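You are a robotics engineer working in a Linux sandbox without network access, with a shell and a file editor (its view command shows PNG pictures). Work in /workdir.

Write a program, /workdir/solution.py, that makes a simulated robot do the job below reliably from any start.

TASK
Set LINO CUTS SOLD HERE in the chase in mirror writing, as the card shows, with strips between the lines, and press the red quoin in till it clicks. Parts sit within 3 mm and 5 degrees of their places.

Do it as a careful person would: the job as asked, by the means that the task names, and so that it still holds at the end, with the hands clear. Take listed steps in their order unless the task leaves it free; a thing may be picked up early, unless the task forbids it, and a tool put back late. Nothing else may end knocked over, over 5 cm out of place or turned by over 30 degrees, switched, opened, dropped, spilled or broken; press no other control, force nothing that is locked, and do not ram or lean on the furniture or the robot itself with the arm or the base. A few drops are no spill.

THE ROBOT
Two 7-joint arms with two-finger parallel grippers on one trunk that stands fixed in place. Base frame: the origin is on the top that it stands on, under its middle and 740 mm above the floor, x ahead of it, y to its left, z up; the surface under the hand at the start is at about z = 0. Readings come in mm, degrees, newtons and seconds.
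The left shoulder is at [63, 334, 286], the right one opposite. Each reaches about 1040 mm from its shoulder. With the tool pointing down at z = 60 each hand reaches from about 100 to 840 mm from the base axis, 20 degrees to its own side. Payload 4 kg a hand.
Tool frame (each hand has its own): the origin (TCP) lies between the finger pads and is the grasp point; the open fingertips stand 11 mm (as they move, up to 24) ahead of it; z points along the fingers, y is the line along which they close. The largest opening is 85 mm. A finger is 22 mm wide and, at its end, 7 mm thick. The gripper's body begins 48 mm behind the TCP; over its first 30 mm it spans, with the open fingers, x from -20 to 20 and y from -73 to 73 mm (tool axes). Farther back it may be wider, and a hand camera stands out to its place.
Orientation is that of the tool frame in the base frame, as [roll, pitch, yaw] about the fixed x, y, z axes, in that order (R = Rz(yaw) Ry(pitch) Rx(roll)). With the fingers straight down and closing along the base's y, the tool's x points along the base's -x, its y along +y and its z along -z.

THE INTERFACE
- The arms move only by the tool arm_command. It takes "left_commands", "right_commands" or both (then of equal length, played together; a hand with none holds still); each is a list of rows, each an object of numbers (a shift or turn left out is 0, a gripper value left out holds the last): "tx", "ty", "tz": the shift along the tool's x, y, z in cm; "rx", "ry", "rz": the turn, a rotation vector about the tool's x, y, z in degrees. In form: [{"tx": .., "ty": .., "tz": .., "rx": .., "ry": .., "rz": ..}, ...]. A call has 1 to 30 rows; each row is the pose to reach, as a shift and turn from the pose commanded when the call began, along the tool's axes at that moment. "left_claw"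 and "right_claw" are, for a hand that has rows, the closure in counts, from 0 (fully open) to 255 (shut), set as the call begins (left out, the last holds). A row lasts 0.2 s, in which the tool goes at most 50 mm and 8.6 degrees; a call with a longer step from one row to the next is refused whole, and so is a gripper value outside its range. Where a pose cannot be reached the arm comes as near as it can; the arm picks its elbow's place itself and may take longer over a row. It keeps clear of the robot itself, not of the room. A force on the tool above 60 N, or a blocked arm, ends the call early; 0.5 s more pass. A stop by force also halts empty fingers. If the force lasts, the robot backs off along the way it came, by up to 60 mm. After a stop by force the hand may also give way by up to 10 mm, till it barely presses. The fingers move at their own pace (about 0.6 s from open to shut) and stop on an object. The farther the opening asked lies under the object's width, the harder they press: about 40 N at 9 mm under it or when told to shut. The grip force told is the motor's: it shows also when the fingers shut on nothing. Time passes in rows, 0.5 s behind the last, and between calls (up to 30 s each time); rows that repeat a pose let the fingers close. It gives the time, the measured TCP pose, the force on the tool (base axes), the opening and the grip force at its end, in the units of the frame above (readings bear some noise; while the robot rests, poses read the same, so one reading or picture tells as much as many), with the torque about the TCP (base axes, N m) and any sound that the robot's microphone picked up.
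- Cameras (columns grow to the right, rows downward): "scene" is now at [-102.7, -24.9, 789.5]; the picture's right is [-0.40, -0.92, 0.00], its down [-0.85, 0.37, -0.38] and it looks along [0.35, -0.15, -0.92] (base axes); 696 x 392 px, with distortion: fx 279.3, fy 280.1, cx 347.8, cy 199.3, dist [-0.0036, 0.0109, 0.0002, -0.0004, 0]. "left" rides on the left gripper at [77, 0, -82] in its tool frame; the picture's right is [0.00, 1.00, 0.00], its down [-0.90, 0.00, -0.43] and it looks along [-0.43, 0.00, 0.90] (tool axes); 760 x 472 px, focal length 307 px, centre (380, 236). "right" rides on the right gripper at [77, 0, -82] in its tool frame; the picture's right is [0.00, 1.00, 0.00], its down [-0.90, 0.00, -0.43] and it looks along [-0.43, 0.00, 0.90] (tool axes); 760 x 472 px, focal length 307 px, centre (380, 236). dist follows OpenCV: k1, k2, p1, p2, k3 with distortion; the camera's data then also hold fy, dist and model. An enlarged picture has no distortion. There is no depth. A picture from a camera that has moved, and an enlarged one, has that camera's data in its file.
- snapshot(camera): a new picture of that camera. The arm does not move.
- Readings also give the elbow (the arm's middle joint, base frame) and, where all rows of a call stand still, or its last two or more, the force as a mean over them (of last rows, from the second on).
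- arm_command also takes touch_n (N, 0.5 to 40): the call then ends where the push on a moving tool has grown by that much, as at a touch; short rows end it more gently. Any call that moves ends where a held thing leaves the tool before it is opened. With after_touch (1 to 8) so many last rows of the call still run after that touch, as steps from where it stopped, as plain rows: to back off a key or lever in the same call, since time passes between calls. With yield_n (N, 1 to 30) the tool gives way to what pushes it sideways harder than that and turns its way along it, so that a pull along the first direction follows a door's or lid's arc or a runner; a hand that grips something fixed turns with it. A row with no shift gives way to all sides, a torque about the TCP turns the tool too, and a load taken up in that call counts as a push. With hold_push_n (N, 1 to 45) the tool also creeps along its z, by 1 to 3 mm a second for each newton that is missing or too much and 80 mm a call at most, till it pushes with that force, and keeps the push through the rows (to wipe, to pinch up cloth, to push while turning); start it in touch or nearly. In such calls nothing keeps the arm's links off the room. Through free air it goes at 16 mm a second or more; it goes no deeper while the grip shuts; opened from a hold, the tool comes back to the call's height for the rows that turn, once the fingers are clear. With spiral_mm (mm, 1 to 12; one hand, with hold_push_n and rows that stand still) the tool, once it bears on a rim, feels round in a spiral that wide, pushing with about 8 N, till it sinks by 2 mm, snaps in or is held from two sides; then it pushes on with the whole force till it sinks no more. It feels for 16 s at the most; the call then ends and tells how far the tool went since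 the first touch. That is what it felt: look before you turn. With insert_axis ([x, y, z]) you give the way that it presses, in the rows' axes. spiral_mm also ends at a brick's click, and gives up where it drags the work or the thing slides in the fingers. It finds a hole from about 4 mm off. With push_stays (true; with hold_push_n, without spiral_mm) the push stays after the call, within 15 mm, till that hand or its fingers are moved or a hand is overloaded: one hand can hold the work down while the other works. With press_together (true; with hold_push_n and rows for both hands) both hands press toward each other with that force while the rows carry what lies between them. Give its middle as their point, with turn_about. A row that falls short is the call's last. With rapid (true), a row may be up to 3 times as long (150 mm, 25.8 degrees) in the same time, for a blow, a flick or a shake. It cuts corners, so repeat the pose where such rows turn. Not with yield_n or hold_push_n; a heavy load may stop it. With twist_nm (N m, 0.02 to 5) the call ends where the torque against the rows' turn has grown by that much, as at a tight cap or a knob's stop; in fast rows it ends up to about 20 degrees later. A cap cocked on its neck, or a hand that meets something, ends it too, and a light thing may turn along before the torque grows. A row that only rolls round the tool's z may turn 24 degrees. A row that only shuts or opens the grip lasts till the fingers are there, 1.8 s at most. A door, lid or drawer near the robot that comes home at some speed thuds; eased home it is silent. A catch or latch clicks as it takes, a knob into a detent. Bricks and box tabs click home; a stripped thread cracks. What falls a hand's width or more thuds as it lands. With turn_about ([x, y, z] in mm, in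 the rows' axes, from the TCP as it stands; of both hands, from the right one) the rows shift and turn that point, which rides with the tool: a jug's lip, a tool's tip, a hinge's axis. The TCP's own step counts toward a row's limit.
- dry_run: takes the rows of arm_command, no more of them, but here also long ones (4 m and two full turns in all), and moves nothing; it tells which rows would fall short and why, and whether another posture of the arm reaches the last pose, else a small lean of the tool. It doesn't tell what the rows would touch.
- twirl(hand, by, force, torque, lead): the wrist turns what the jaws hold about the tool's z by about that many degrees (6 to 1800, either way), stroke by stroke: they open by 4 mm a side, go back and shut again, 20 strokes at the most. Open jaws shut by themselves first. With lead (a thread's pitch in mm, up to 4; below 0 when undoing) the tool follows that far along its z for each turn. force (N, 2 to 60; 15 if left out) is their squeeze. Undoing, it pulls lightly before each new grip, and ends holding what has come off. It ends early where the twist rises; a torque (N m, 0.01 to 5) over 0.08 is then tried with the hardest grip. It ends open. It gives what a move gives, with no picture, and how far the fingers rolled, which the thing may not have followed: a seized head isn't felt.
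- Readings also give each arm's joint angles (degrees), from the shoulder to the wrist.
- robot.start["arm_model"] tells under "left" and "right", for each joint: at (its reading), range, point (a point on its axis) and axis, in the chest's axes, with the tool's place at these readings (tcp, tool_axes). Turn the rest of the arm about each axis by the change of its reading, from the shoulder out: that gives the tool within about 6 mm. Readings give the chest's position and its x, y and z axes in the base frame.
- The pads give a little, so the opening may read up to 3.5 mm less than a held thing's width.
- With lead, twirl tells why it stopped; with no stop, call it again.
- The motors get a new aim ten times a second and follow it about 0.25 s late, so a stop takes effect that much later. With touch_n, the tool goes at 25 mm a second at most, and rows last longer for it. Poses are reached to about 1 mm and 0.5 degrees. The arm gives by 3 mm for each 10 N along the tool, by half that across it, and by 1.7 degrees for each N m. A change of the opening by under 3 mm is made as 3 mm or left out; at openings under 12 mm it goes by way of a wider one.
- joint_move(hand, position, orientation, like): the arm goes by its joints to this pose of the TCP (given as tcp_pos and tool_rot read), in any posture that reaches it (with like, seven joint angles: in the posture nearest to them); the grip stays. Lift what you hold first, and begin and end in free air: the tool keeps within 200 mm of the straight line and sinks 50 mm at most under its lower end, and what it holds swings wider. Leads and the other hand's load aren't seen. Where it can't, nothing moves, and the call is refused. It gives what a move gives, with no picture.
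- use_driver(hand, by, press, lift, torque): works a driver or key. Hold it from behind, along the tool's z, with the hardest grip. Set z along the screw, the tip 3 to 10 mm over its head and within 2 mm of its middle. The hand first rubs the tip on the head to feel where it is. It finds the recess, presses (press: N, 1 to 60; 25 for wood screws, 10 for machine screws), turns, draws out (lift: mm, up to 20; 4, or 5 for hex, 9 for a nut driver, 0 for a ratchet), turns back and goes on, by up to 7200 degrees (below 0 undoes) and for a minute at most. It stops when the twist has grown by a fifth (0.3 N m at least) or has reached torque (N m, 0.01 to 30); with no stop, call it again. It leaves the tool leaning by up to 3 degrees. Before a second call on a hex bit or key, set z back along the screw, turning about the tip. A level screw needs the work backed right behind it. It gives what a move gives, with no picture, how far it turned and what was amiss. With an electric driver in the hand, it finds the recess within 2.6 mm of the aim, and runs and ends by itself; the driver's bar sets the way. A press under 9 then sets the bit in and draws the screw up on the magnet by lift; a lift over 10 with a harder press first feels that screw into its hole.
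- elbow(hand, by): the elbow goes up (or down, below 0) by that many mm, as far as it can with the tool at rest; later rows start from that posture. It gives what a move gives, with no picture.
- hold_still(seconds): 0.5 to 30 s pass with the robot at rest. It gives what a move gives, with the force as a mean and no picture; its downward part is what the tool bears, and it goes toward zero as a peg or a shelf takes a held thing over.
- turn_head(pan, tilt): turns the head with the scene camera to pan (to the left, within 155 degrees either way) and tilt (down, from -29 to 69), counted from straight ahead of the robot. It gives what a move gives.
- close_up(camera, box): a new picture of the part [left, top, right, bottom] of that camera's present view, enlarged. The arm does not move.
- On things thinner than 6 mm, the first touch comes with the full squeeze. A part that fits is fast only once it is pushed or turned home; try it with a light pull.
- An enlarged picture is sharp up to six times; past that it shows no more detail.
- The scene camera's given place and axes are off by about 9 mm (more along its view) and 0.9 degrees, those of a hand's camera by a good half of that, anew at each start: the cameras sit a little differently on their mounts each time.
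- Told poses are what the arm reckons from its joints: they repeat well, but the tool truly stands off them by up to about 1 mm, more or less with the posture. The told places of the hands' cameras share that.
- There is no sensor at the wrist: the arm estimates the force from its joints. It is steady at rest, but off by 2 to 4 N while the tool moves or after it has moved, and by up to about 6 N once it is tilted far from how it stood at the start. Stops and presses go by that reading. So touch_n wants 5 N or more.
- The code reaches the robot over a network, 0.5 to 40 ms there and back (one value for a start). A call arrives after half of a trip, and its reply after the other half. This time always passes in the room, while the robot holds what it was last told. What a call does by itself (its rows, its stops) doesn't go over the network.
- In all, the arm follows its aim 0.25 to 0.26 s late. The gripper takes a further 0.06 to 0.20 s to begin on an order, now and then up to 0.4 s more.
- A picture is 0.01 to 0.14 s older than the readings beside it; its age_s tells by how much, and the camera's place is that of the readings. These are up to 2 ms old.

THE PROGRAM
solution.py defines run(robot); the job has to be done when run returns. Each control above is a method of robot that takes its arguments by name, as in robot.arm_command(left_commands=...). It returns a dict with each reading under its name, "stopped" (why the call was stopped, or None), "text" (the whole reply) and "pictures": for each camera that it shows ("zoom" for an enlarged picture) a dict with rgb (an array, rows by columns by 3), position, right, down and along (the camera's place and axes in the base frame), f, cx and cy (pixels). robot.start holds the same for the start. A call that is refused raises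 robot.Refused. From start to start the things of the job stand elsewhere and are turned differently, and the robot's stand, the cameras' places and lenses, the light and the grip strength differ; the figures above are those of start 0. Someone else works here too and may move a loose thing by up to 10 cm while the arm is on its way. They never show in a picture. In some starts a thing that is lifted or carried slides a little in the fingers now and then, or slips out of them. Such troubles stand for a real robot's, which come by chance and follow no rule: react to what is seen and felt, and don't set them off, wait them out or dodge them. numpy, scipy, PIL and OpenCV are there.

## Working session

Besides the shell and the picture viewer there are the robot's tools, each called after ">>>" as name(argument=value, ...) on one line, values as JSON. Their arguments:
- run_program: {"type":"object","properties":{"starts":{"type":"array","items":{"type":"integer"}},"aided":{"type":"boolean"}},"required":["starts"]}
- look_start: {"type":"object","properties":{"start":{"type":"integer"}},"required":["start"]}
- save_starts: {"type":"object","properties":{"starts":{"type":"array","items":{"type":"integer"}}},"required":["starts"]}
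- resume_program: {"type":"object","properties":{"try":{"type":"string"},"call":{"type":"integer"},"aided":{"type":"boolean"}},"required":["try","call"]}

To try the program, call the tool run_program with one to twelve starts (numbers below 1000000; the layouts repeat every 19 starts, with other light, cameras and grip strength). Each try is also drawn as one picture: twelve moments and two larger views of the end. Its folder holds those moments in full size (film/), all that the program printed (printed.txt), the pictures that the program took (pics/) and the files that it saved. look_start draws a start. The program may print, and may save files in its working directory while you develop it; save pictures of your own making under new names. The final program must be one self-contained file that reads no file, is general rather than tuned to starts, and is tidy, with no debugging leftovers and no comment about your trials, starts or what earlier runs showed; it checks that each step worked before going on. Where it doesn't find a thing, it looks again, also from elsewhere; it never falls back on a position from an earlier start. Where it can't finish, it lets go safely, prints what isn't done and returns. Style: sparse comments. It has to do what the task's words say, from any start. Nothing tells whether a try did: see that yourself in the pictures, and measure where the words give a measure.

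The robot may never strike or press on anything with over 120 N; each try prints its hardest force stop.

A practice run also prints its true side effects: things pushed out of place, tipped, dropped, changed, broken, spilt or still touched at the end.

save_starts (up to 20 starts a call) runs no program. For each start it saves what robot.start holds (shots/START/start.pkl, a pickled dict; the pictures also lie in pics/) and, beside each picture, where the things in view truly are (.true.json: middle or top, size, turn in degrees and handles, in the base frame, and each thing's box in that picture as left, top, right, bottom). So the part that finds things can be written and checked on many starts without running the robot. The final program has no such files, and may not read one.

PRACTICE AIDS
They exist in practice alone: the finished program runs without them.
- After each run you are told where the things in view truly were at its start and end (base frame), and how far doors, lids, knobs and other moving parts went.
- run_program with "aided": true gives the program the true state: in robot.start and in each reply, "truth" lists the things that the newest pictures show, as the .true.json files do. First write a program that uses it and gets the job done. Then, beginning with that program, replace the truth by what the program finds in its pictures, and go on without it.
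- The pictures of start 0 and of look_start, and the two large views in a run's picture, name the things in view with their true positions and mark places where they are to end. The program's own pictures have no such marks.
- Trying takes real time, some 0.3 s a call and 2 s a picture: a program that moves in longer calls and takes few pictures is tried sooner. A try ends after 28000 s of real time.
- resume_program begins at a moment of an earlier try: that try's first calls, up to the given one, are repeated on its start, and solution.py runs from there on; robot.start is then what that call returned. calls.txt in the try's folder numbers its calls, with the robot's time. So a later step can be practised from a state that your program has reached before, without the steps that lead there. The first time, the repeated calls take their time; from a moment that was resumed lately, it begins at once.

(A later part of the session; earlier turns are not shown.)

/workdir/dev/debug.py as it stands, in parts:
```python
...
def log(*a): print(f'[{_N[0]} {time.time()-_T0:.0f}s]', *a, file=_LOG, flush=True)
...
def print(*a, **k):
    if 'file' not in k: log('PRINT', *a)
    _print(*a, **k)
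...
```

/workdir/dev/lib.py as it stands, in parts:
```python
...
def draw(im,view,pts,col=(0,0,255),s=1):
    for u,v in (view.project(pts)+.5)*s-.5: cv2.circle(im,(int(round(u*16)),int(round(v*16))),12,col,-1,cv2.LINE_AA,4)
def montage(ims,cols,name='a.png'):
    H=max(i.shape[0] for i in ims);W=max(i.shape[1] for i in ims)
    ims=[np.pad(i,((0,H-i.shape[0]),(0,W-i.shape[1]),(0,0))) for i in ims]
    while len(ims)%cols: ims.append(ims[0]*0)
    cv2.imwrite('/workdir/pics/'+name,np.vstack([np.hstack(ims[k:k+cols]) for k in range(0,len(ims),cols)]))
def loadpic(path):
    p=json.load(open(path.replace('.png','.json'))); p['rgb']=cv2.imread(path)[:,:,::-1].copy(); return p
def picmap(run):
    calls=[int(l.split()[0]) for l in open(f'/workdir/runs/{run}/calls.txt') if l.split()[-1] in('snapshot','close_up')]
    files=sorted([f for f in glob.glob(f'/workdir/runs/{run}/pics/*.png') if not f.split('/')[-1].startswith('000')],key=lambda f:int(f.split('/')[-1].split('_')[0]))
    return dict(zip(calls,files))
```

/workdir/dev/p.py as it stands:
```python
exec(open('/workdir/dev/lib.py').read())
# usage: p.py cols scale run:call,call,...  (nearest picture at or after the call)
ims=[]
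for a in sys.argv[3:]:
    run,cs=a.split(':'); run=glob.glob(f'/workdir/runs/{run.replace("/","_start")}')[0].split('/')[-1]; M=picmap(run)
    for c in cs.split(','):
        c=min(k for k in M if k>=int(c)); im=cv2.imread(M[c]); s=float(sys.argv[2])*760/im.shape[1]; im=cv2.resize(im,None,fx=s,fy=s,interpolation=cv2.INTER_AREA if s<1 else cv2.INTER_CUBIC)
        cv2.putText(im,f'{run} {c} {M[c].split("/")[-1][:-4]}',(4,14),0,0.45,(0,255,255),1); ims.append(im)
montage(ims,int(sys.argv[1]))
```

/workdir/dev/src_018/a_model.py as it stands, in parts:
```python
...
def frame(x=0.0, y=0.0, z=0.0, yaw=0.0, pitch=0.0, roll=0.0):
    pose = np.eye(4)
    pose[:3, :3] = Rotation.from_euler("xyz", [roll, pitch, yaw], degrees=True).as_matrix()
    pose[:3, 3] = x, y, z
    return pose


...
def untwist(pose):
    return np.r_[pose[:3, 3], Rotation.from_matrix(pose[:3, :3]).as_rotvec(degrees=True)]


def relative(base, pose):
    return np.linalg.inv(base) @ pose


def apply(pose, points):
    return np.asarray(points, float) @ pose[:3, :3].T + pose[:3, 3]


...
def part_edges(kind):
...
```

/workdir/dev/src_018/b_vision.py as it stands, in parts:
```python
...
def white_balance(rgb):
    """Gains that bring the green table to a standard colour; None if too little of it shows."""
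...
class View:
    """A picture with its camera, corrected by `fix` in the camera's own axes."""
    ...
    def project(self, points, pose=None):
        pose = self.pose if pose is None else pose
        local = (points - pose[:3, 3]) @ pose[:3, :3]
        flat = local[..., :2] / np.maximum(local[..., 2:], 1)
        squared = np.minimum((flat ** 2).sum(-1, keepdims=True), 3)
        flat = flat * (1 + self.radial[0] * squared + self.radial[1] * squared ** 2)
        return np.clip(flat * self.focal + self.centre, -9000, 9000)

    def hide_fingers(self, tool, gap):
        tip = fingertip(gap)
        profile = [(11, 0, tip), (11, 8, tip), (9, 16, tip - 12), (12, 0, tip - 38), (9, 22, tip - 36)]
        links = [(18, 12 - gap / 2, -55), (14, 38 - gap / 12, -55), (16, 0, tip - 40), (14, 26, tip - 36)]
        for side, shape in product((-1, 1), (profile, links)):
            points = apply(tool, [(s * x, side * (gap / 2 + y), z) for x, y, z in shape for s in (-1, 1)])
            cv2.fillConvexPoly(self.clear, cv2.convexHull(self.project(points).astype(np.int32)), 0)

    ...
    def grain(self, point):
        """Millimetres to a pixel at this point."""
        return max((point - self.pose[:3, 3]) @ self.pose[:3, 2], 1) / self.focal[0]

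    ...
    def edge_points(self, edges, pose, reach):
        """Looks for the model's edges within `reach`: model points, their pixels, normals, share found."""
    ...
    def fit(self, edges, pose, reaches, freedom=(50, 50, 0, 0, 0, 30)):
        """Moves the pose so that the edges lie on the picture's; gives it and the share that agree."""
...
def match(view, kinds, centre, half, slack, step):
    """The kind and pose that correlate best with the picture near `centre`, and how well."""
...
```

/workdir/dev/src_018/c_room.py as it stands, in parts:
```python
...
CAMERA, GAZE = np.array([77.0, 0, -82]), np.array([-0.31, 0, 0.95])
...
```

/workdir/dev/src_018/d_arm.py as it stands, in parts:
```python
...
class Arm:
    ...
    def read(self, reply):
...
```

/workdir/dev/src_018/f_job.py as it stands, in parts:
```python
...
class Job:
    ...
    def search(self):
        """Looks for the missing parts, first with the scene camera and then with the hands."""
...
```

```bash
cd /workdir; python3 dev/p.py 2 1.2 018/14:254,264 018/16:161,171; cp pics/a.png pics/b.png; python3 dev/p.py 2 1.2 018/14:255,283 018/16:162,188; for s in 4 10 12 17 18 14 16 15 6 11; do echo "== $s"; grep -A7 "place strip" runs/018_start$s/log.txt | grep -c . >/dev/null; awk '/place strip/{f=1} f&&/HELD/{print} f&&/touch_n.: 12/{print; f=0}' runs/018_start$s/log.txt | cut -c1-130; done
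```

```text
== 4
[152 240s]   HELD first strip [ 0.23 -0.39  0.    0.    0.    0.42] [0.92]
[159 250s]   HELD later strip [ 0.12  0.01  0.56 -0.05  0.08  0.04] [1.0, 1.0, 0.97, 0.91, 0.9, 0.7, 0.45, 0.44]
[161 255s]     l 19 {'touch_n': 12} [303.9, -197.0, 34.6] [-179.3, -0.5, -84.6] F [0.6, 3.4, 2.9] gap 16.0 q [ 60  53 -10  76  10 
[263 391s]   HELD first strip [ 0.24 -1.04  0.    0.   -0.    1.16] [0.9]
[270 402s]   HELD later strip [ 0.16 -0.02  0.43 -0.01  0.03 -0.01] [1.0, 1.0, 1.0, 0.9, 0.9, 0.9, 0.47, 0.31]
[272 407s]     l 19 {'touch_n': 12} [257.3, -201.5, 35.0] [-179.8, -0.1, -84.3] F [-0.5, 0.8, 2.5] gap 16.0 q [ 62  52 -14  79  15
[422 633s]   HELD first strip [ 0.09 -0.24  0.    0.    0.    0.86] [1.0]
[426 638s]   HELD later strip [-0.15 -0.21  0.57 -0.05  0.18  0.03] [1.0, 1.0, 1.0, 0.9, 0.9, 0.9, 0.44, 0.36]
[428 644s]     l 19 {'touch_n': 12} [212.3, -206.8, 34.6] [-179.7, -0.3, -84.2] F [-0.9, 1.4, 2.9] gap 16.0 q [74 50  0 82  0 47 1
== 10
[156 251s]   HELD first strip [-0.42  0.22  0.   -0.    0.   -0.61] [0.99]
[162 264s]   HELD later strip [-0.03 -0.01  0.54 -0.    0.05  0.  ] [1.0, 1.0, 1.0, 1.0, 1.0, 0.37, 0.34, 0.34]
[164 269s]     l 20 {'touch_n': 12} [346.7, 82.4, 35.3] [179.1, 0.1, 85.3] F [-0.4, 1.3, 5.9] gap 16.0 q [  56   36   20  120  -26
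[268 415s]   HELD first strip [-0.01 -0.12  0.    0.    0.   -0.12] [0.9]
[273 422s]   HELD later strip [-0.02 -0.18  0.29 -0.12  0.37  0.03] [0.9, 0.8, 0.8, 0.89, 0.58, 0.46, 0.45, 0.45]
[275 427s]     r 19 {'touch_n': 12} [301.4, 86.1, 35.8] [179.8, 0.1, 85.3] F [1.4, 1.4, -0.6] gap 16.0 q [ 48  45 -19  98  21  40 
[424 647s]   HELD first strip [-0.44 -0.3   0.   -0.    0.   -0.18] [0.9]
[430 657s]   HELD later strip [ 0.02 -0.24  0.67 -0.11 -0.02 -0.17] [1.0, 1.0, 1.0, 1.0, 0.97, 0.9, 0.37, 0.36]
[432 663s]     l 20 {'touch_n': 12} [255.0, 90.2, 35.2] [180.0, -0.1, 85.2] F [0.5, 0.5, 3.2] gap 16.0 q [  62   32   14  132  -24
== 12
[145 217s]   HELD first strip [-0.12  0.2   0.   -0.   -0.   -1.41] [0.89]
[149 221s]   HELD later strip [-0.06  0.03  0.41  0.    0.06  0.2 ] [1.0, 0.98, 0.77, 0.72, 0.69, 0.66, 0.39, 0.4]
[151 226s]     r 19 {'touch_n': 12} [500.8, 40.5, 34.4] [-179.9, 0.0, -179.3] F [-0.1, -1.7, 2.2] gap 16.1 q [ 33  53 -14  77  14 
[229 333s]   HELD first strip [-0.15 -0.21  0.   -0.   -0.   -0.85] [1.0]
[235 344s]   HELD later strip [ 0.09 -0.05  0.46 -0.08  0.08  0.1 ] [1.0, 1.0, 1.0, 1.0, 1.0, 0.82, 0.69, 0.41]
[237 350s]     r 21 {'touch_n': 12} [500.1, -4.3, 35.5] [179.6, 0.4, -179.2] F [-4.1, -2.1, 2.7] gap 16.1 q [ 27  50 -16  84  17  
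[355 525s]   HELD first strip [-1.73 -0.52  0.    0.   -0.   -0.89] [0.91]
[360 530s]   HELD later strip [ 0.14  0.18 -1.09  0.06 -0.48  0.03] [0.91, 1.0, 0.99, 0.91, 0.91, 0.81, 0.59, 0.38]
[362 536s]     r 19 {'touch_n': 12} [499.3, -49.9, 36.7] [-179.9, 1.1, 0.3] F [-4.2, -2.0, 1.5] gap 16.1 q [ 41  48  15  90 -16  4
== 17
[155 225s]   HELD first strip [-0.02  0.39  0.    0.    0.   -0.18] [1.0]
[159 230s]   HELD later strip [-0.07  0.03  0.09 -0.03  0.14  0.08] [1.0, 1.0, 1.0, 1.0, 1.0, 1.0, 0.4, 0.4]
[161 235s]     r 19 {'touch_n': 12} [500.6, 39.1, 35.0] [-179.9, 0.0, 179.9] F [-0.6, 1.3, 1.3] gap 16.0 q [ 42  52   3  77  -3  5
[279 398s]   HELD first strip [-0.21 -0.38  0.   -0.   -0.   -0.11] [1.0]
[285 408s]   HELD later strip [-0.14 -0.02  0.13 -0.07  0.04 -0.01] [0.99, 0.99, 0.99, 0.99, 0.98, 0.94, 0.9, 0.41]
[287 413s]     r 19 {'touch_n': 12} [500.6, -6.7, 34.9] [179.7, 0.2, 180.0] F [-0.9, 0.7, 1.6] gap 16.0 q [ 28  50 -15  84  16  47
[413 599s]   HELD first strip [-0.53  0.13  0.    0.   -0.   -0.08] [0.89]
[418 606s]   HELD later strip [-0.16  0.03 -1.08 -0.02 -0.47 -0.1 ] [0.88, 0.88, 0.97, 0.88, 0.88, 0.9, 0.4, 0.39]
[420 613s]     r 19 {'touch_n': 12} [499.3, -52.2, 36.9] [-180.0, 1.7, 0.0] F [-4.9, -0.1, 5.0] gap 16.0 q [ 39  47  13  89 -14  4
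== 18
[196 245s]   HELD first strip [-0.43 -0.4   0.    0.   -0.    0.32] [0.99]
[202 255s]   HELD later strip [ 0.17 -0.1   0.59 -0.08 -0.02  0.03] [1.0, 1.0, 1.0, 1.0, 1.0, 0.9, 0.39, 0.36]
[204 259s]     r 19 {'touch_n': 12} [318.5, -28.5, 34.5] [179.6, 0.1, 126.1] F [-1.4, 1.8, 4.7] gap 15.9 q [ 38  38 -16 116  21  2
[392 503s]   HELD first strip [-2.15 -0.58  0.    0.   -0.    0.38] [1.0]
[398 512s]   HELD later strip [ 0.17 -0.06  0.49 -0.04 -0.08 -0.07] [1.0, 1.0, 1.0, 1.0, 1.0, 0.9, 0.41, 0.38]
[400 517s]     r 20 {'touch_n': 12} [282.4, -55.8, 34.9] [179.8, 0.4, 126.1] F [-1.0, 0.7, 2.2] gap 15.9 q [ 39  35 -17 124  25  2
[570 748s]   HELD first strip [ 2.01  0.38  0.   -0.    0.    1.11] [1.0]
[575 755s]   HELD later strip [ 0.13  0.05  0.31  0.03 -0.05 -0.07] [1.0, 1.0, 1.0, 0.9, 0.9, 0.9, 0.88, 0.38]
[577 762s]     r 20 {'touch_n': 12} [243.1, -79.2, 34.9] [-179.8, 0.0, -54.3] F [-0.8, 0.8, 1.6] gap 15.9 q [ 64  32  14 132 -24  
== 14
[152 256s]   HELD first strip [-0.36 -0.09  0.   -0.   -0.    0.32] [0.89]
[156 261s]   HELD later strip [-0.07 -0.2   0.78 -0.11 -0.1   0.04] [1.0, 1.0, 1.0, 0.9, 0.9, 0.74, 0.45, 0.43]
[158 266s]     r 20 {'touch_n': 12} [289.1, 150.4, 34.9] [179.6, -0.8, 90.2] F [0.3, 0.9, 2.9] gap 16.0 q [ 57  48 -12  88  13  44
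[249 391s]   HELD first strip [ 1.5   0.25  0.   -0.    0.    0.47] [0.9]
[255 401s]   HELD later strip [ 0.06  0.31  0.23  0.15  0.   -0.08] [0.88, 0.82, 0.9, 0.9, 0.9, 0.43, 0.43, 0.43]
[257 406s]     r 20 {'touch_n': 12} [243.3, 152.7, 39.4] [179.9, -1.0, 90.2] F [-1.7, -1.9, 8.8] gap 16.0 q [64 46 -7 92  8 42 15]
== 16
[158 255s]   HELD first strip [1.08 0.78 0.   0.   0.   0.01] [0.87]
[162 260s]   HELD later strip [-0.02 -0.32  0.53 -0.12  0.02 -0.01] [0.88, 0.88, 0.77, 0.88, 0.9, 0.78, 0.39, 0.38]
[164 267s]     r 20 {'touch_n': 12} [343.1, 134.4, 39.6] [179.6, -0.4, 83.9] F [-0.5, -2.1, 9.3] gap 15.9 q [55 48 -6 85  6 46 20]
== 15
[158 252s]   HELD first strip [0.06 0.3  0.   0.   0.   0.44] [1.0]
[164 261s]   HELD later strip [-0.05 -0.24  0.29 -0.12 -0.02  0.15] [1.0, 1.0, 1.0, 0.89, 0.78, 0.57, 0.28, 0.27]
[166 266s]     r 19 {'touch_n': 12} [362.8, -153.4, 34.6] [-179.9, -0.1, -89.9] F [-1.2, 1.7, 0.7] gap 16.0 q [ 45  34  20 125 -28
[264 411s]   HELD first strip [ 0.07 -0.06  0.    0.   -0.    1.03] [0.89]
[270 420s]   HELD later strip [-0.08 -0.27  0.66 -0.09  0.01  0.01] [1.0, 1.0, 0.9, 0.89, 0.89, 0.29, 0.26, 0.27]
[272 425s]     r 20 {'touch_n': 12} [317.0, -153.1, 35.0] [-179.7, -0.3, -90.2] F [-2.0, 3.9, 1.2] gap 16.0 q [ 51  32  22 132 -34
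== 6
[149 230s]   HELD first strip [-0.74  0.66  0.    0.    0.    0.19] [0.83]
[153 236s]   HELD later strip [ 0.05  0.12  0.57  0.08 -0.02 -0.05] [0.99, 0.99, 0.98, 0.99, 0.88, 0.73, 0.43, 0.44]
[155 241s]     l 19 {'touch_n': 12} [348.4, 128.4, 34.9] [-179.9, -0.4, 99.8] F [-1.6, 0.7, 3.9] gap 16.0 q [  45   34   14  124  
== 11
[152 230s]   HELD first strip [-0.16  0.17  0.    0.    0.    0.02] [1.0]
[157 237s]   HELD later strip [ 0.16 -0.29  0.23 -0.09  0.02 -0.09] [1.0, 1.0, 1.0, 1.0, 1.0, 0.9, 0.58, 0.39]
[159 243s]     r 20 {'touch_n': 12} [338.6, -101.4, 34.9] [-179.4, 0.7, 90.4] F [0.0, 2.7, 2.0] gap 16.0 q [ 27  36 -16 121  22  2
[257 379s]   HELD first strip [-0.23  0.21  0.   -0.   -0.    0.81] [1.0]
```

View /workdir/pics/b.png

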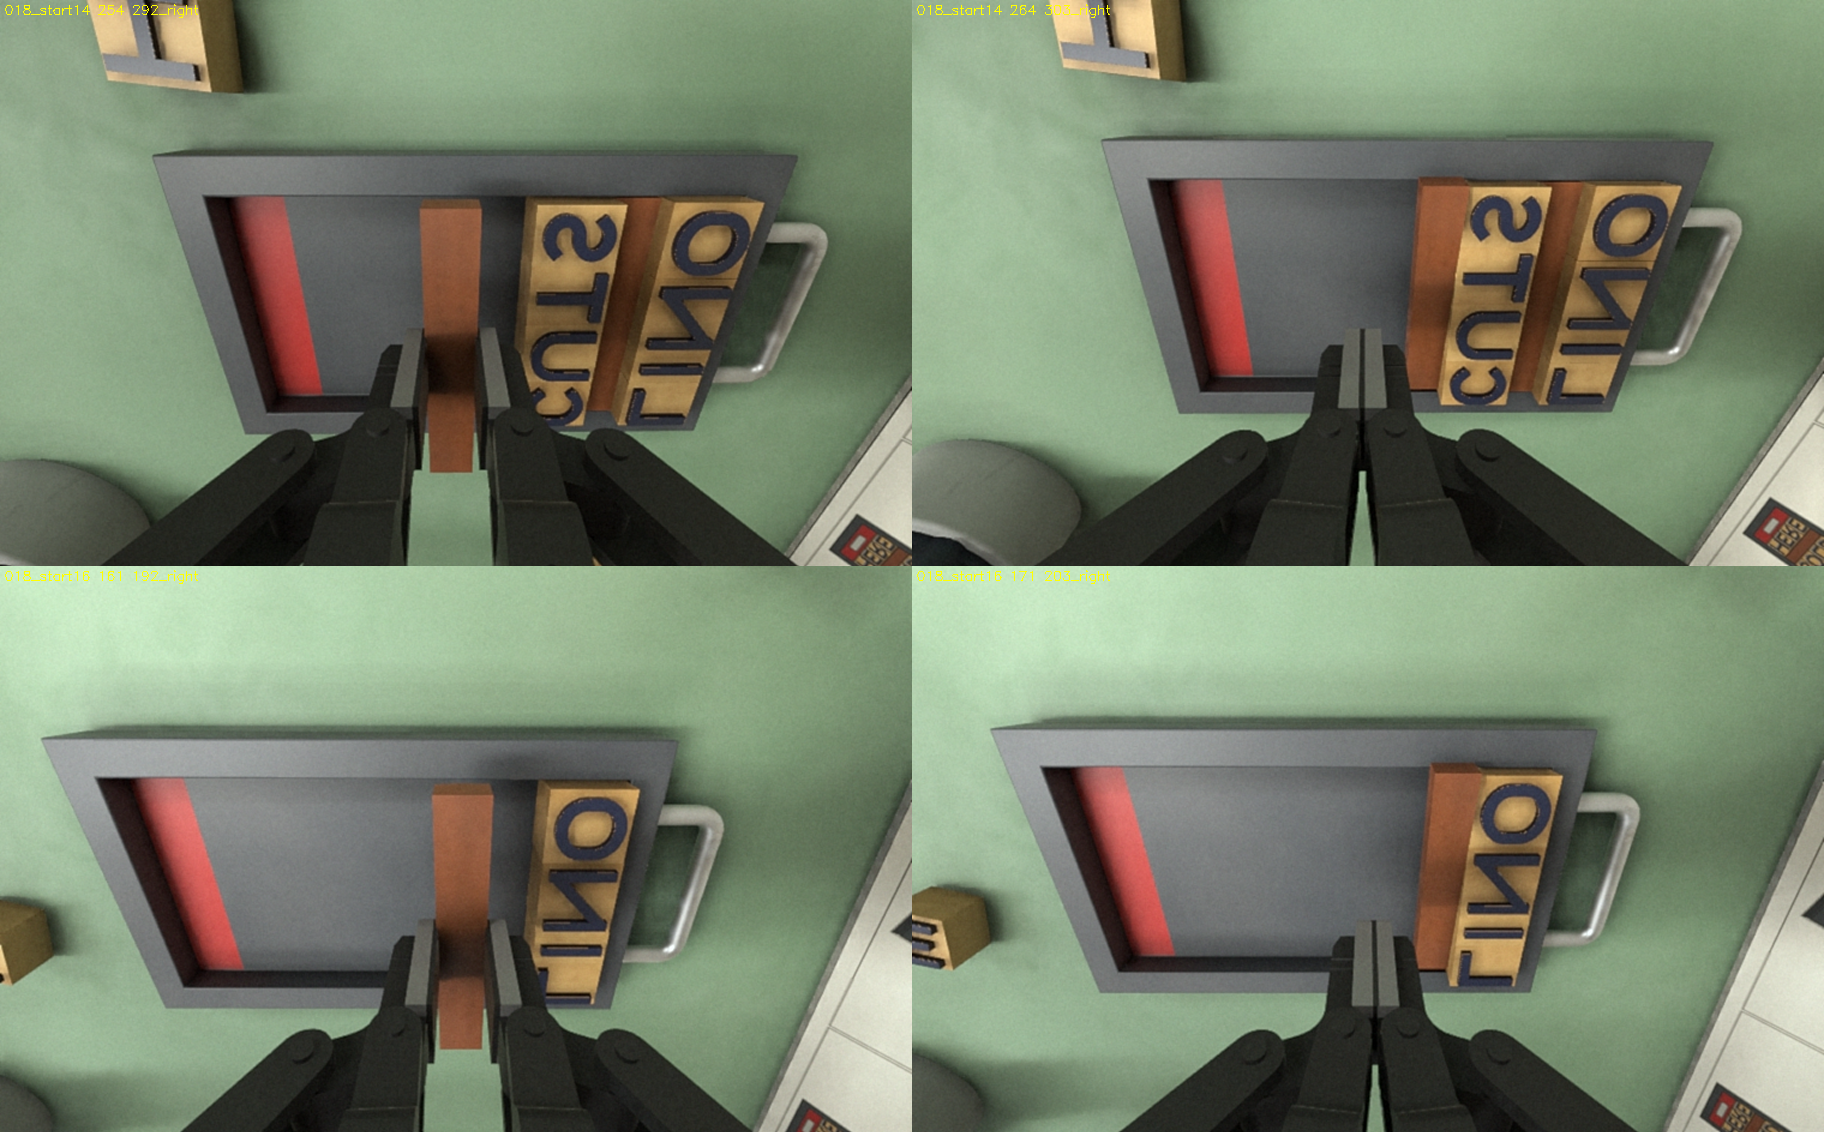

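```bash
cd /workdir; python3 dev/p.py 3 0.85 018/14:249,255,152 018/16:158,162 018/14:156; grep -E "calibrate_hand ->|get_bearings ->" runs/018_start14/log.txt runs/018_start16/log.txt | cut -c1-260;  awk '/approach right strip/{c++} c>=2' runs/018_start14/log.txt | head -10 | cut -c1-200; awk '/approach right strip/{c++} c>=1' runs/018_start16/log.txt | head -10 | cut -c1-200
```

```text
runs/018_start14/log.txt:[24 56s] calibrate_hand -> [-5.14  5.27  0.34 -0.12  0.69  0.59] [250.3 150.9  -0.  -90. ]
runs/018_start14/log.txt:[43 88s] calibrate_hand -> [ 0.12  0.14  3.67 -0.25  0.7  -0.45] [250.5 150.9   0.  -89.6]
runs/018_start14/log.txt:[49 103s] get_bearings -> scene [  7.37  -5.82 -18.33   0.56  -0.56  -0.08] boards {'card': array([ 444., -189.,    0.,  -90.]), 'sheet': array([475., 128.,   0., -91.])} wall [702.8   6.1   0.  -89.5]
runs/018_start16/log.txt:[25 54s] calibrate_hand -> [ 2.45  0.38 -3.56 -0.49  0.1   0.09] [304.  139.7  -0.  -96.5]
runs/018_start16/log.txt:[42 79s] calibrate_hand -> [-2.07 -6.19  1.42  0.26  0.06 -0.16] [304.3 138.7   0.  -96.3]
runs/018_start16/log.txt:[48 94s] get_bearings -> scene [ 3.8  -7.33  2.63 -0.45 -0.45  0.78] boards {'card': array([ 490. , -243. ,    0. ,  -90.5]), 'sheet': array([521.,  78.,   0., -92.])} wall [755.   0.   0. -90.]
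[241 383s] approach right strip [279.5 -34.5   0.   82.2] tool [279. -35.  29.  82.  -0.  -0.] open 40
[242 385s]     r 14 {'right_claw': 136} [281.7, 69.7, 68.5] [-180.0, 0.2, -11.9] F [-1.0, 0.8, 0.6] gap 40.8 q [ 66  38   7 103  -7  40 -66] 
[243 386s]     r 13 {'right_claw': 136} [279.6, -34.9, 71.0] [179.9, 0.2, -97.8] F [-0.2, -0.1, 1.7] gap 40.8 q [  75   32   30  121  -29   34 -122] 
[244 387s]     elbow [  70   31   23  120  -22   33 -129] [279.7, -34.8, 70.8] 
[245 388s] approach -> True [278.9 -35.4   0.   82.4]
[246 388s]     r 3  [279.0, -36.1, 56.1] [179.8, 0.1, -97.7] F [-1.9, -2.2, 0.9] gap 40.8 q [  68   33   21  121  -23   30 -128] 
[247 390s]     r 8 {'touch_n': 8} [278.6, -35.8, 28.1] [179.9, -0.3, -97.7] F [-1.2, 0.6, 1.2] gap 40.8 q [  67   36   19  122  -26   26 -126] 
[248 391s]     r 3 {'right_claw': 242} [278.6, -35.8, 28.1] [179.9, -0.3, -97.7] F [-1.2, 0.9, 1.3] gap 16.0 q [  67   36   19  122  -26   26 -126] 
[248 391s] place strip
[249 391s]   HELD first strip [ 1.5   0.25  0.   -0.    0.    0.47] [0.9]
[151 249s] approach right strip [432.9 -38.3  -0.  177. ] tool [433. -38.  29. 177.  -0.   0.] open 40
[152 250s]     r 14 {'right_claw': 136} [432.9, -38.2, 71.0] [-180.0, -0.1, -3.0] F [-0.1, -1.5, -0.6] gap 40.9 q [ 54  40  25 100 -23  45 -21] 
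[153 251s]     elbow [ 49  39  17 100 -16  43 -27] [432.9, -38.2, 70.8] 
[154 252s] approach -> True [428.4 -38.9   0.  177.2]
[155 252s]     r 3  [428.3, -38.8, 56.8] [179.9, 0.0, -3.0] F [0.0, -1.5, 1.8] gap 40.9 q [ 49  40  17 101 -16  41 -27] 
[156 254s]     r 8 {'touch_n': 8} [427.9, -39.4, 29.0] [179.9, 0.0, -3.0] F [0.9, -0.1, 0.3] gap 40.9 q [ 48  43  16 102 -18  37 -26] 
[157 255s]     r 3 {'right_claw': 242} [427.9, -39.4, 29.1] [179.9, 0.0, -3.0] F [1.1, 0.1, 0.5] gap 15.9 q [ 48  43  16 102 -18  37 -26] 
[157 255s] place strip
[158 255s]   HELD first strip [1.08 0.78 0.   0.   0.   0.01] [0.87]
[159 256s]     r 5  [428.7, -39.5, 71.1] [179.9, 0.0, -3.0] F [1.3, 0.6, -0.8] gap 15.9 q [ 49  39  17 101 -16  43 -27] 
```

View /workdir/pics/a.png

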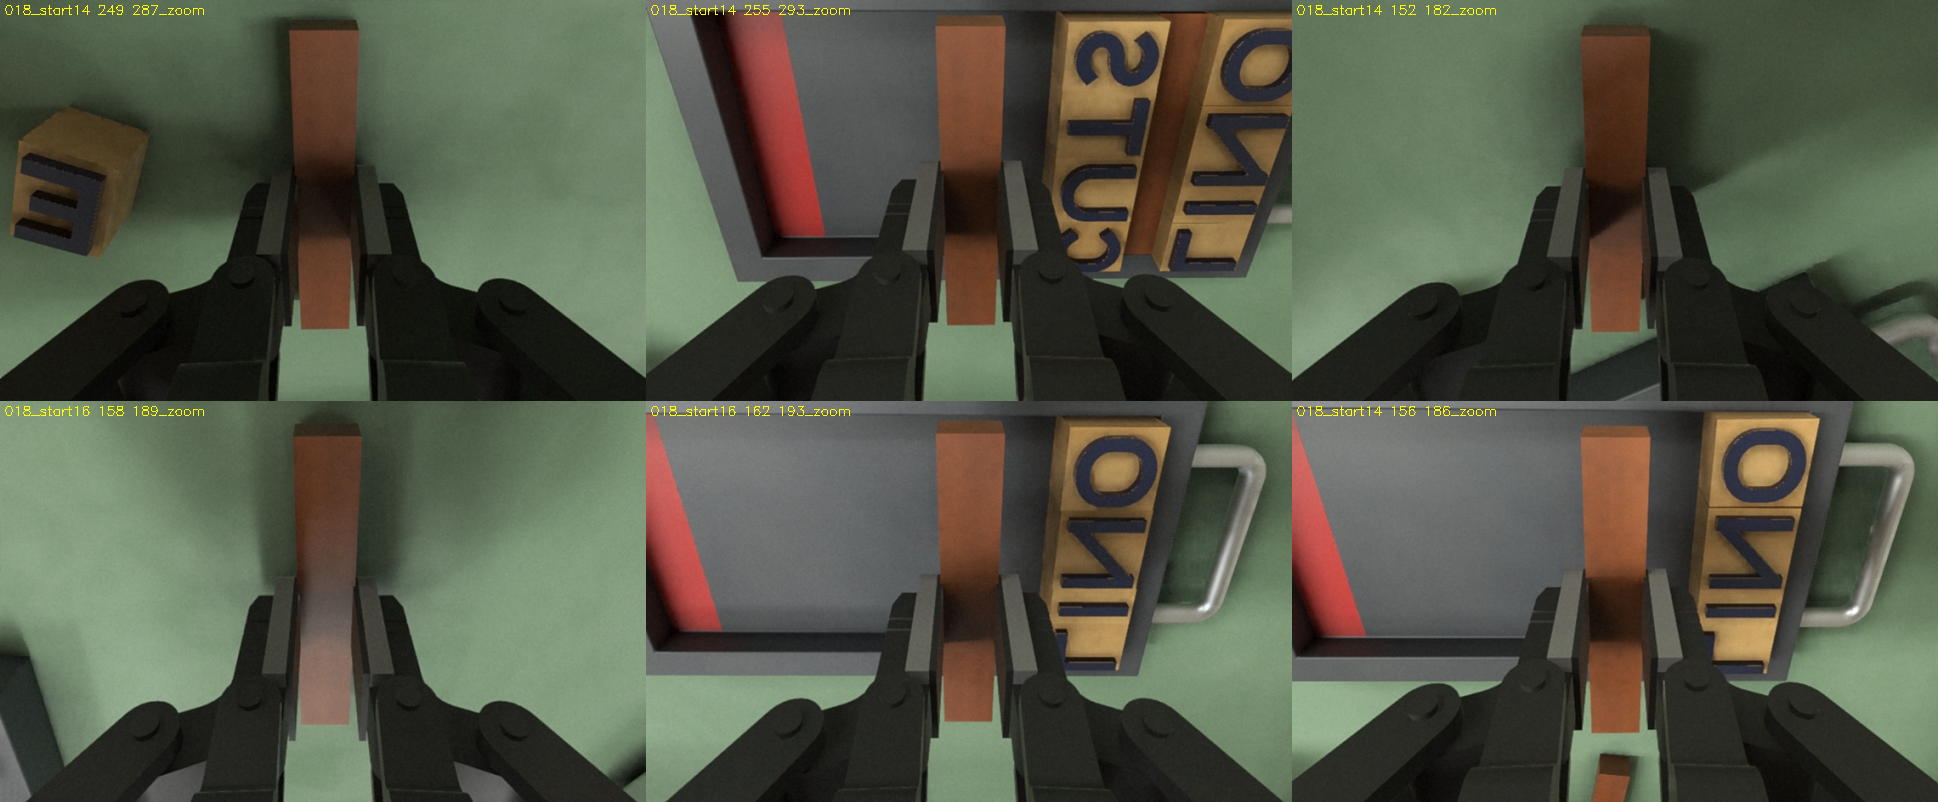

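```bash
cd /workdir; cat > dev/h.py <<'E'
exec(open('/workdir/dev/lib.py').read())
import re
def ctx(run):
    L=open(f'/workdir/runs/{run}/log.txt').read().splitlines(); M=picmap(run); fix={}; side=None
    for l in L:
        if m:=re.search(r'calibrate_hand (left|right)',l): side=m[1]
        if m:=re.search(r'calibrate_hand -> \[(.*?)\] \[(.*?)\]',l): fix[side]=np.array(m[1].split(),float); c=np.array(m[2].split(),float); chase=frame(*c)
        if m:=re.search(r'get_bearings -> scene \[(.*?)\] boards (.*) wall \[(.*?)\]',l): fix['scene']=np.array(m[1].split(),float); B={k:frame(*v) for k,v in eval(m[2],dict(array=np.array)).items()}; wall=frame(*np.array(m[3].split(),float))
    moves=[]
    for l in L:
        if m:=re.match(r"\[(\d+) \d+s\]     ([lr]) \d+ (?:\{.*?\})? \[(.*?)\] \[(.*?)\] F .* gap ([\d.]+)",l):
            moves.append((int(m[1]),dict(l='left',r='right')[m[2]],frame(*eval(m[3]),*eval(m[4])[::-1]),float(m[5])))
    def view(call):
        f=M[call]; p=loadpic(f); cam=f.split('_')[-1][:-4]; wide=max(k for k in M if k<=call and 'zoom' not in M[k]); 
        P=pickle.load(open(f'/workdir/runs/{run}/poses.pkl','rb')); cam=P[call][1]['camera']
        wide=max(k for k in M if k<=call and M[k].endswith(cam+'.png')); g=white_balance(loadpic(M[wide])['rgb'])
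        if cam=='scene': return View(p,fix[cam],g,B),None
        _,_,tool,gap=[m for m in moves if m[0]<call and m[1]==cam][-1]
        v=View(dict(p,position=apply(tool,CAMERA)),fix[cam],1 if g is None else g,B); v.hide_fingers(tool,gap); return v,tool
    return dict(view=view,L=L,M=M,chase=chase,B=B,wall=wall,fix=fix,moves=moves)
E
cat > dev/t30.py <<'E'
exec(open('/workdir/dev/h.py').read())
ims=[]
for run,call,p in (('018_start14',249,frame(278.9,-35.4,0,82.4)),('018_start16',158,frame(428.4,-38.9,0,177.2))):
    C=ctx(run); v,tool=C['view'](call); E=part_edges('strip')
    pose,sh=v.fit(E,p,(3,2,1,.6),(5,5,0,0,0,5)); print(untwist(relative(p,pose)),sh,relative(tool,pose)[:3,3])
    im=cv2.resize(np.clip(v.rgb,0,255).astype(np.uint8)[:,:,::-1].copy(),None,fx=2,fy=2,interpolation=cv2.INTER_CUBIC)
    m,px,ac,vis=v.edge_points(E,pose,3); 
    for u,w in (px+.5)*2: cv2.circle(im,(int(u),int(w)),1,(0,255,0),-1)
    draw(im,v,apply(pose,m),(0,0,255),2)
    err=((v.project(apply(pose,m))-px)*ac).sum(1)*v.grain(pose[:3,3]); print(err[m[:,0]>49.9],err[m[:,0]<-49.9])
    ims.append(im[:900,500:1050])
    for fr in ((5,5,3,0,0,5),(5,5,3,0,3,5)): q,sh=v.fit(E,p,(3,2,1,.6),fr); print(untwist(relative(p,q)),sh)
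montage(ims,2)
E
python3 dev/t30.py
```

```text
[ 1.5   0.28  0.   -0.    0.    0.47] 0.900990099009901 [-2.08 -0.01 28.09]
[1.13 1.13 1.14 1.16 1.16 1.16 1.18 1.21 1.18 1.19] [-0.03  0.08  0.01 -0.02 -0.   -0.06  0.02  0.11 -0.03 -3.21]
[ 1.88  0.1  -1.63 -0.    0.    0.56] 0.8
[ 0.92  0.27  0.45 -0.    1.92  0.4 ] 1.0
[1.05 0.81 0.   0.   0.   0.04] 0.8712871287128713 [-0.57  0.24 29.1 ]
[1.48 1.47 1.49 1.48 1.49 1.46 1.48 1.45 1.47 1.49] [-0.02 -0.08 -0.03  0.11  0.02  0.05  0.16 -0.1   0.03 -0.04]
[ 1.67  0.79 -2.15  0.    0.    0.42] 0.6534653465346535
[0.28 0.82 0.47 0.   2.21 0.21] 0.97
```

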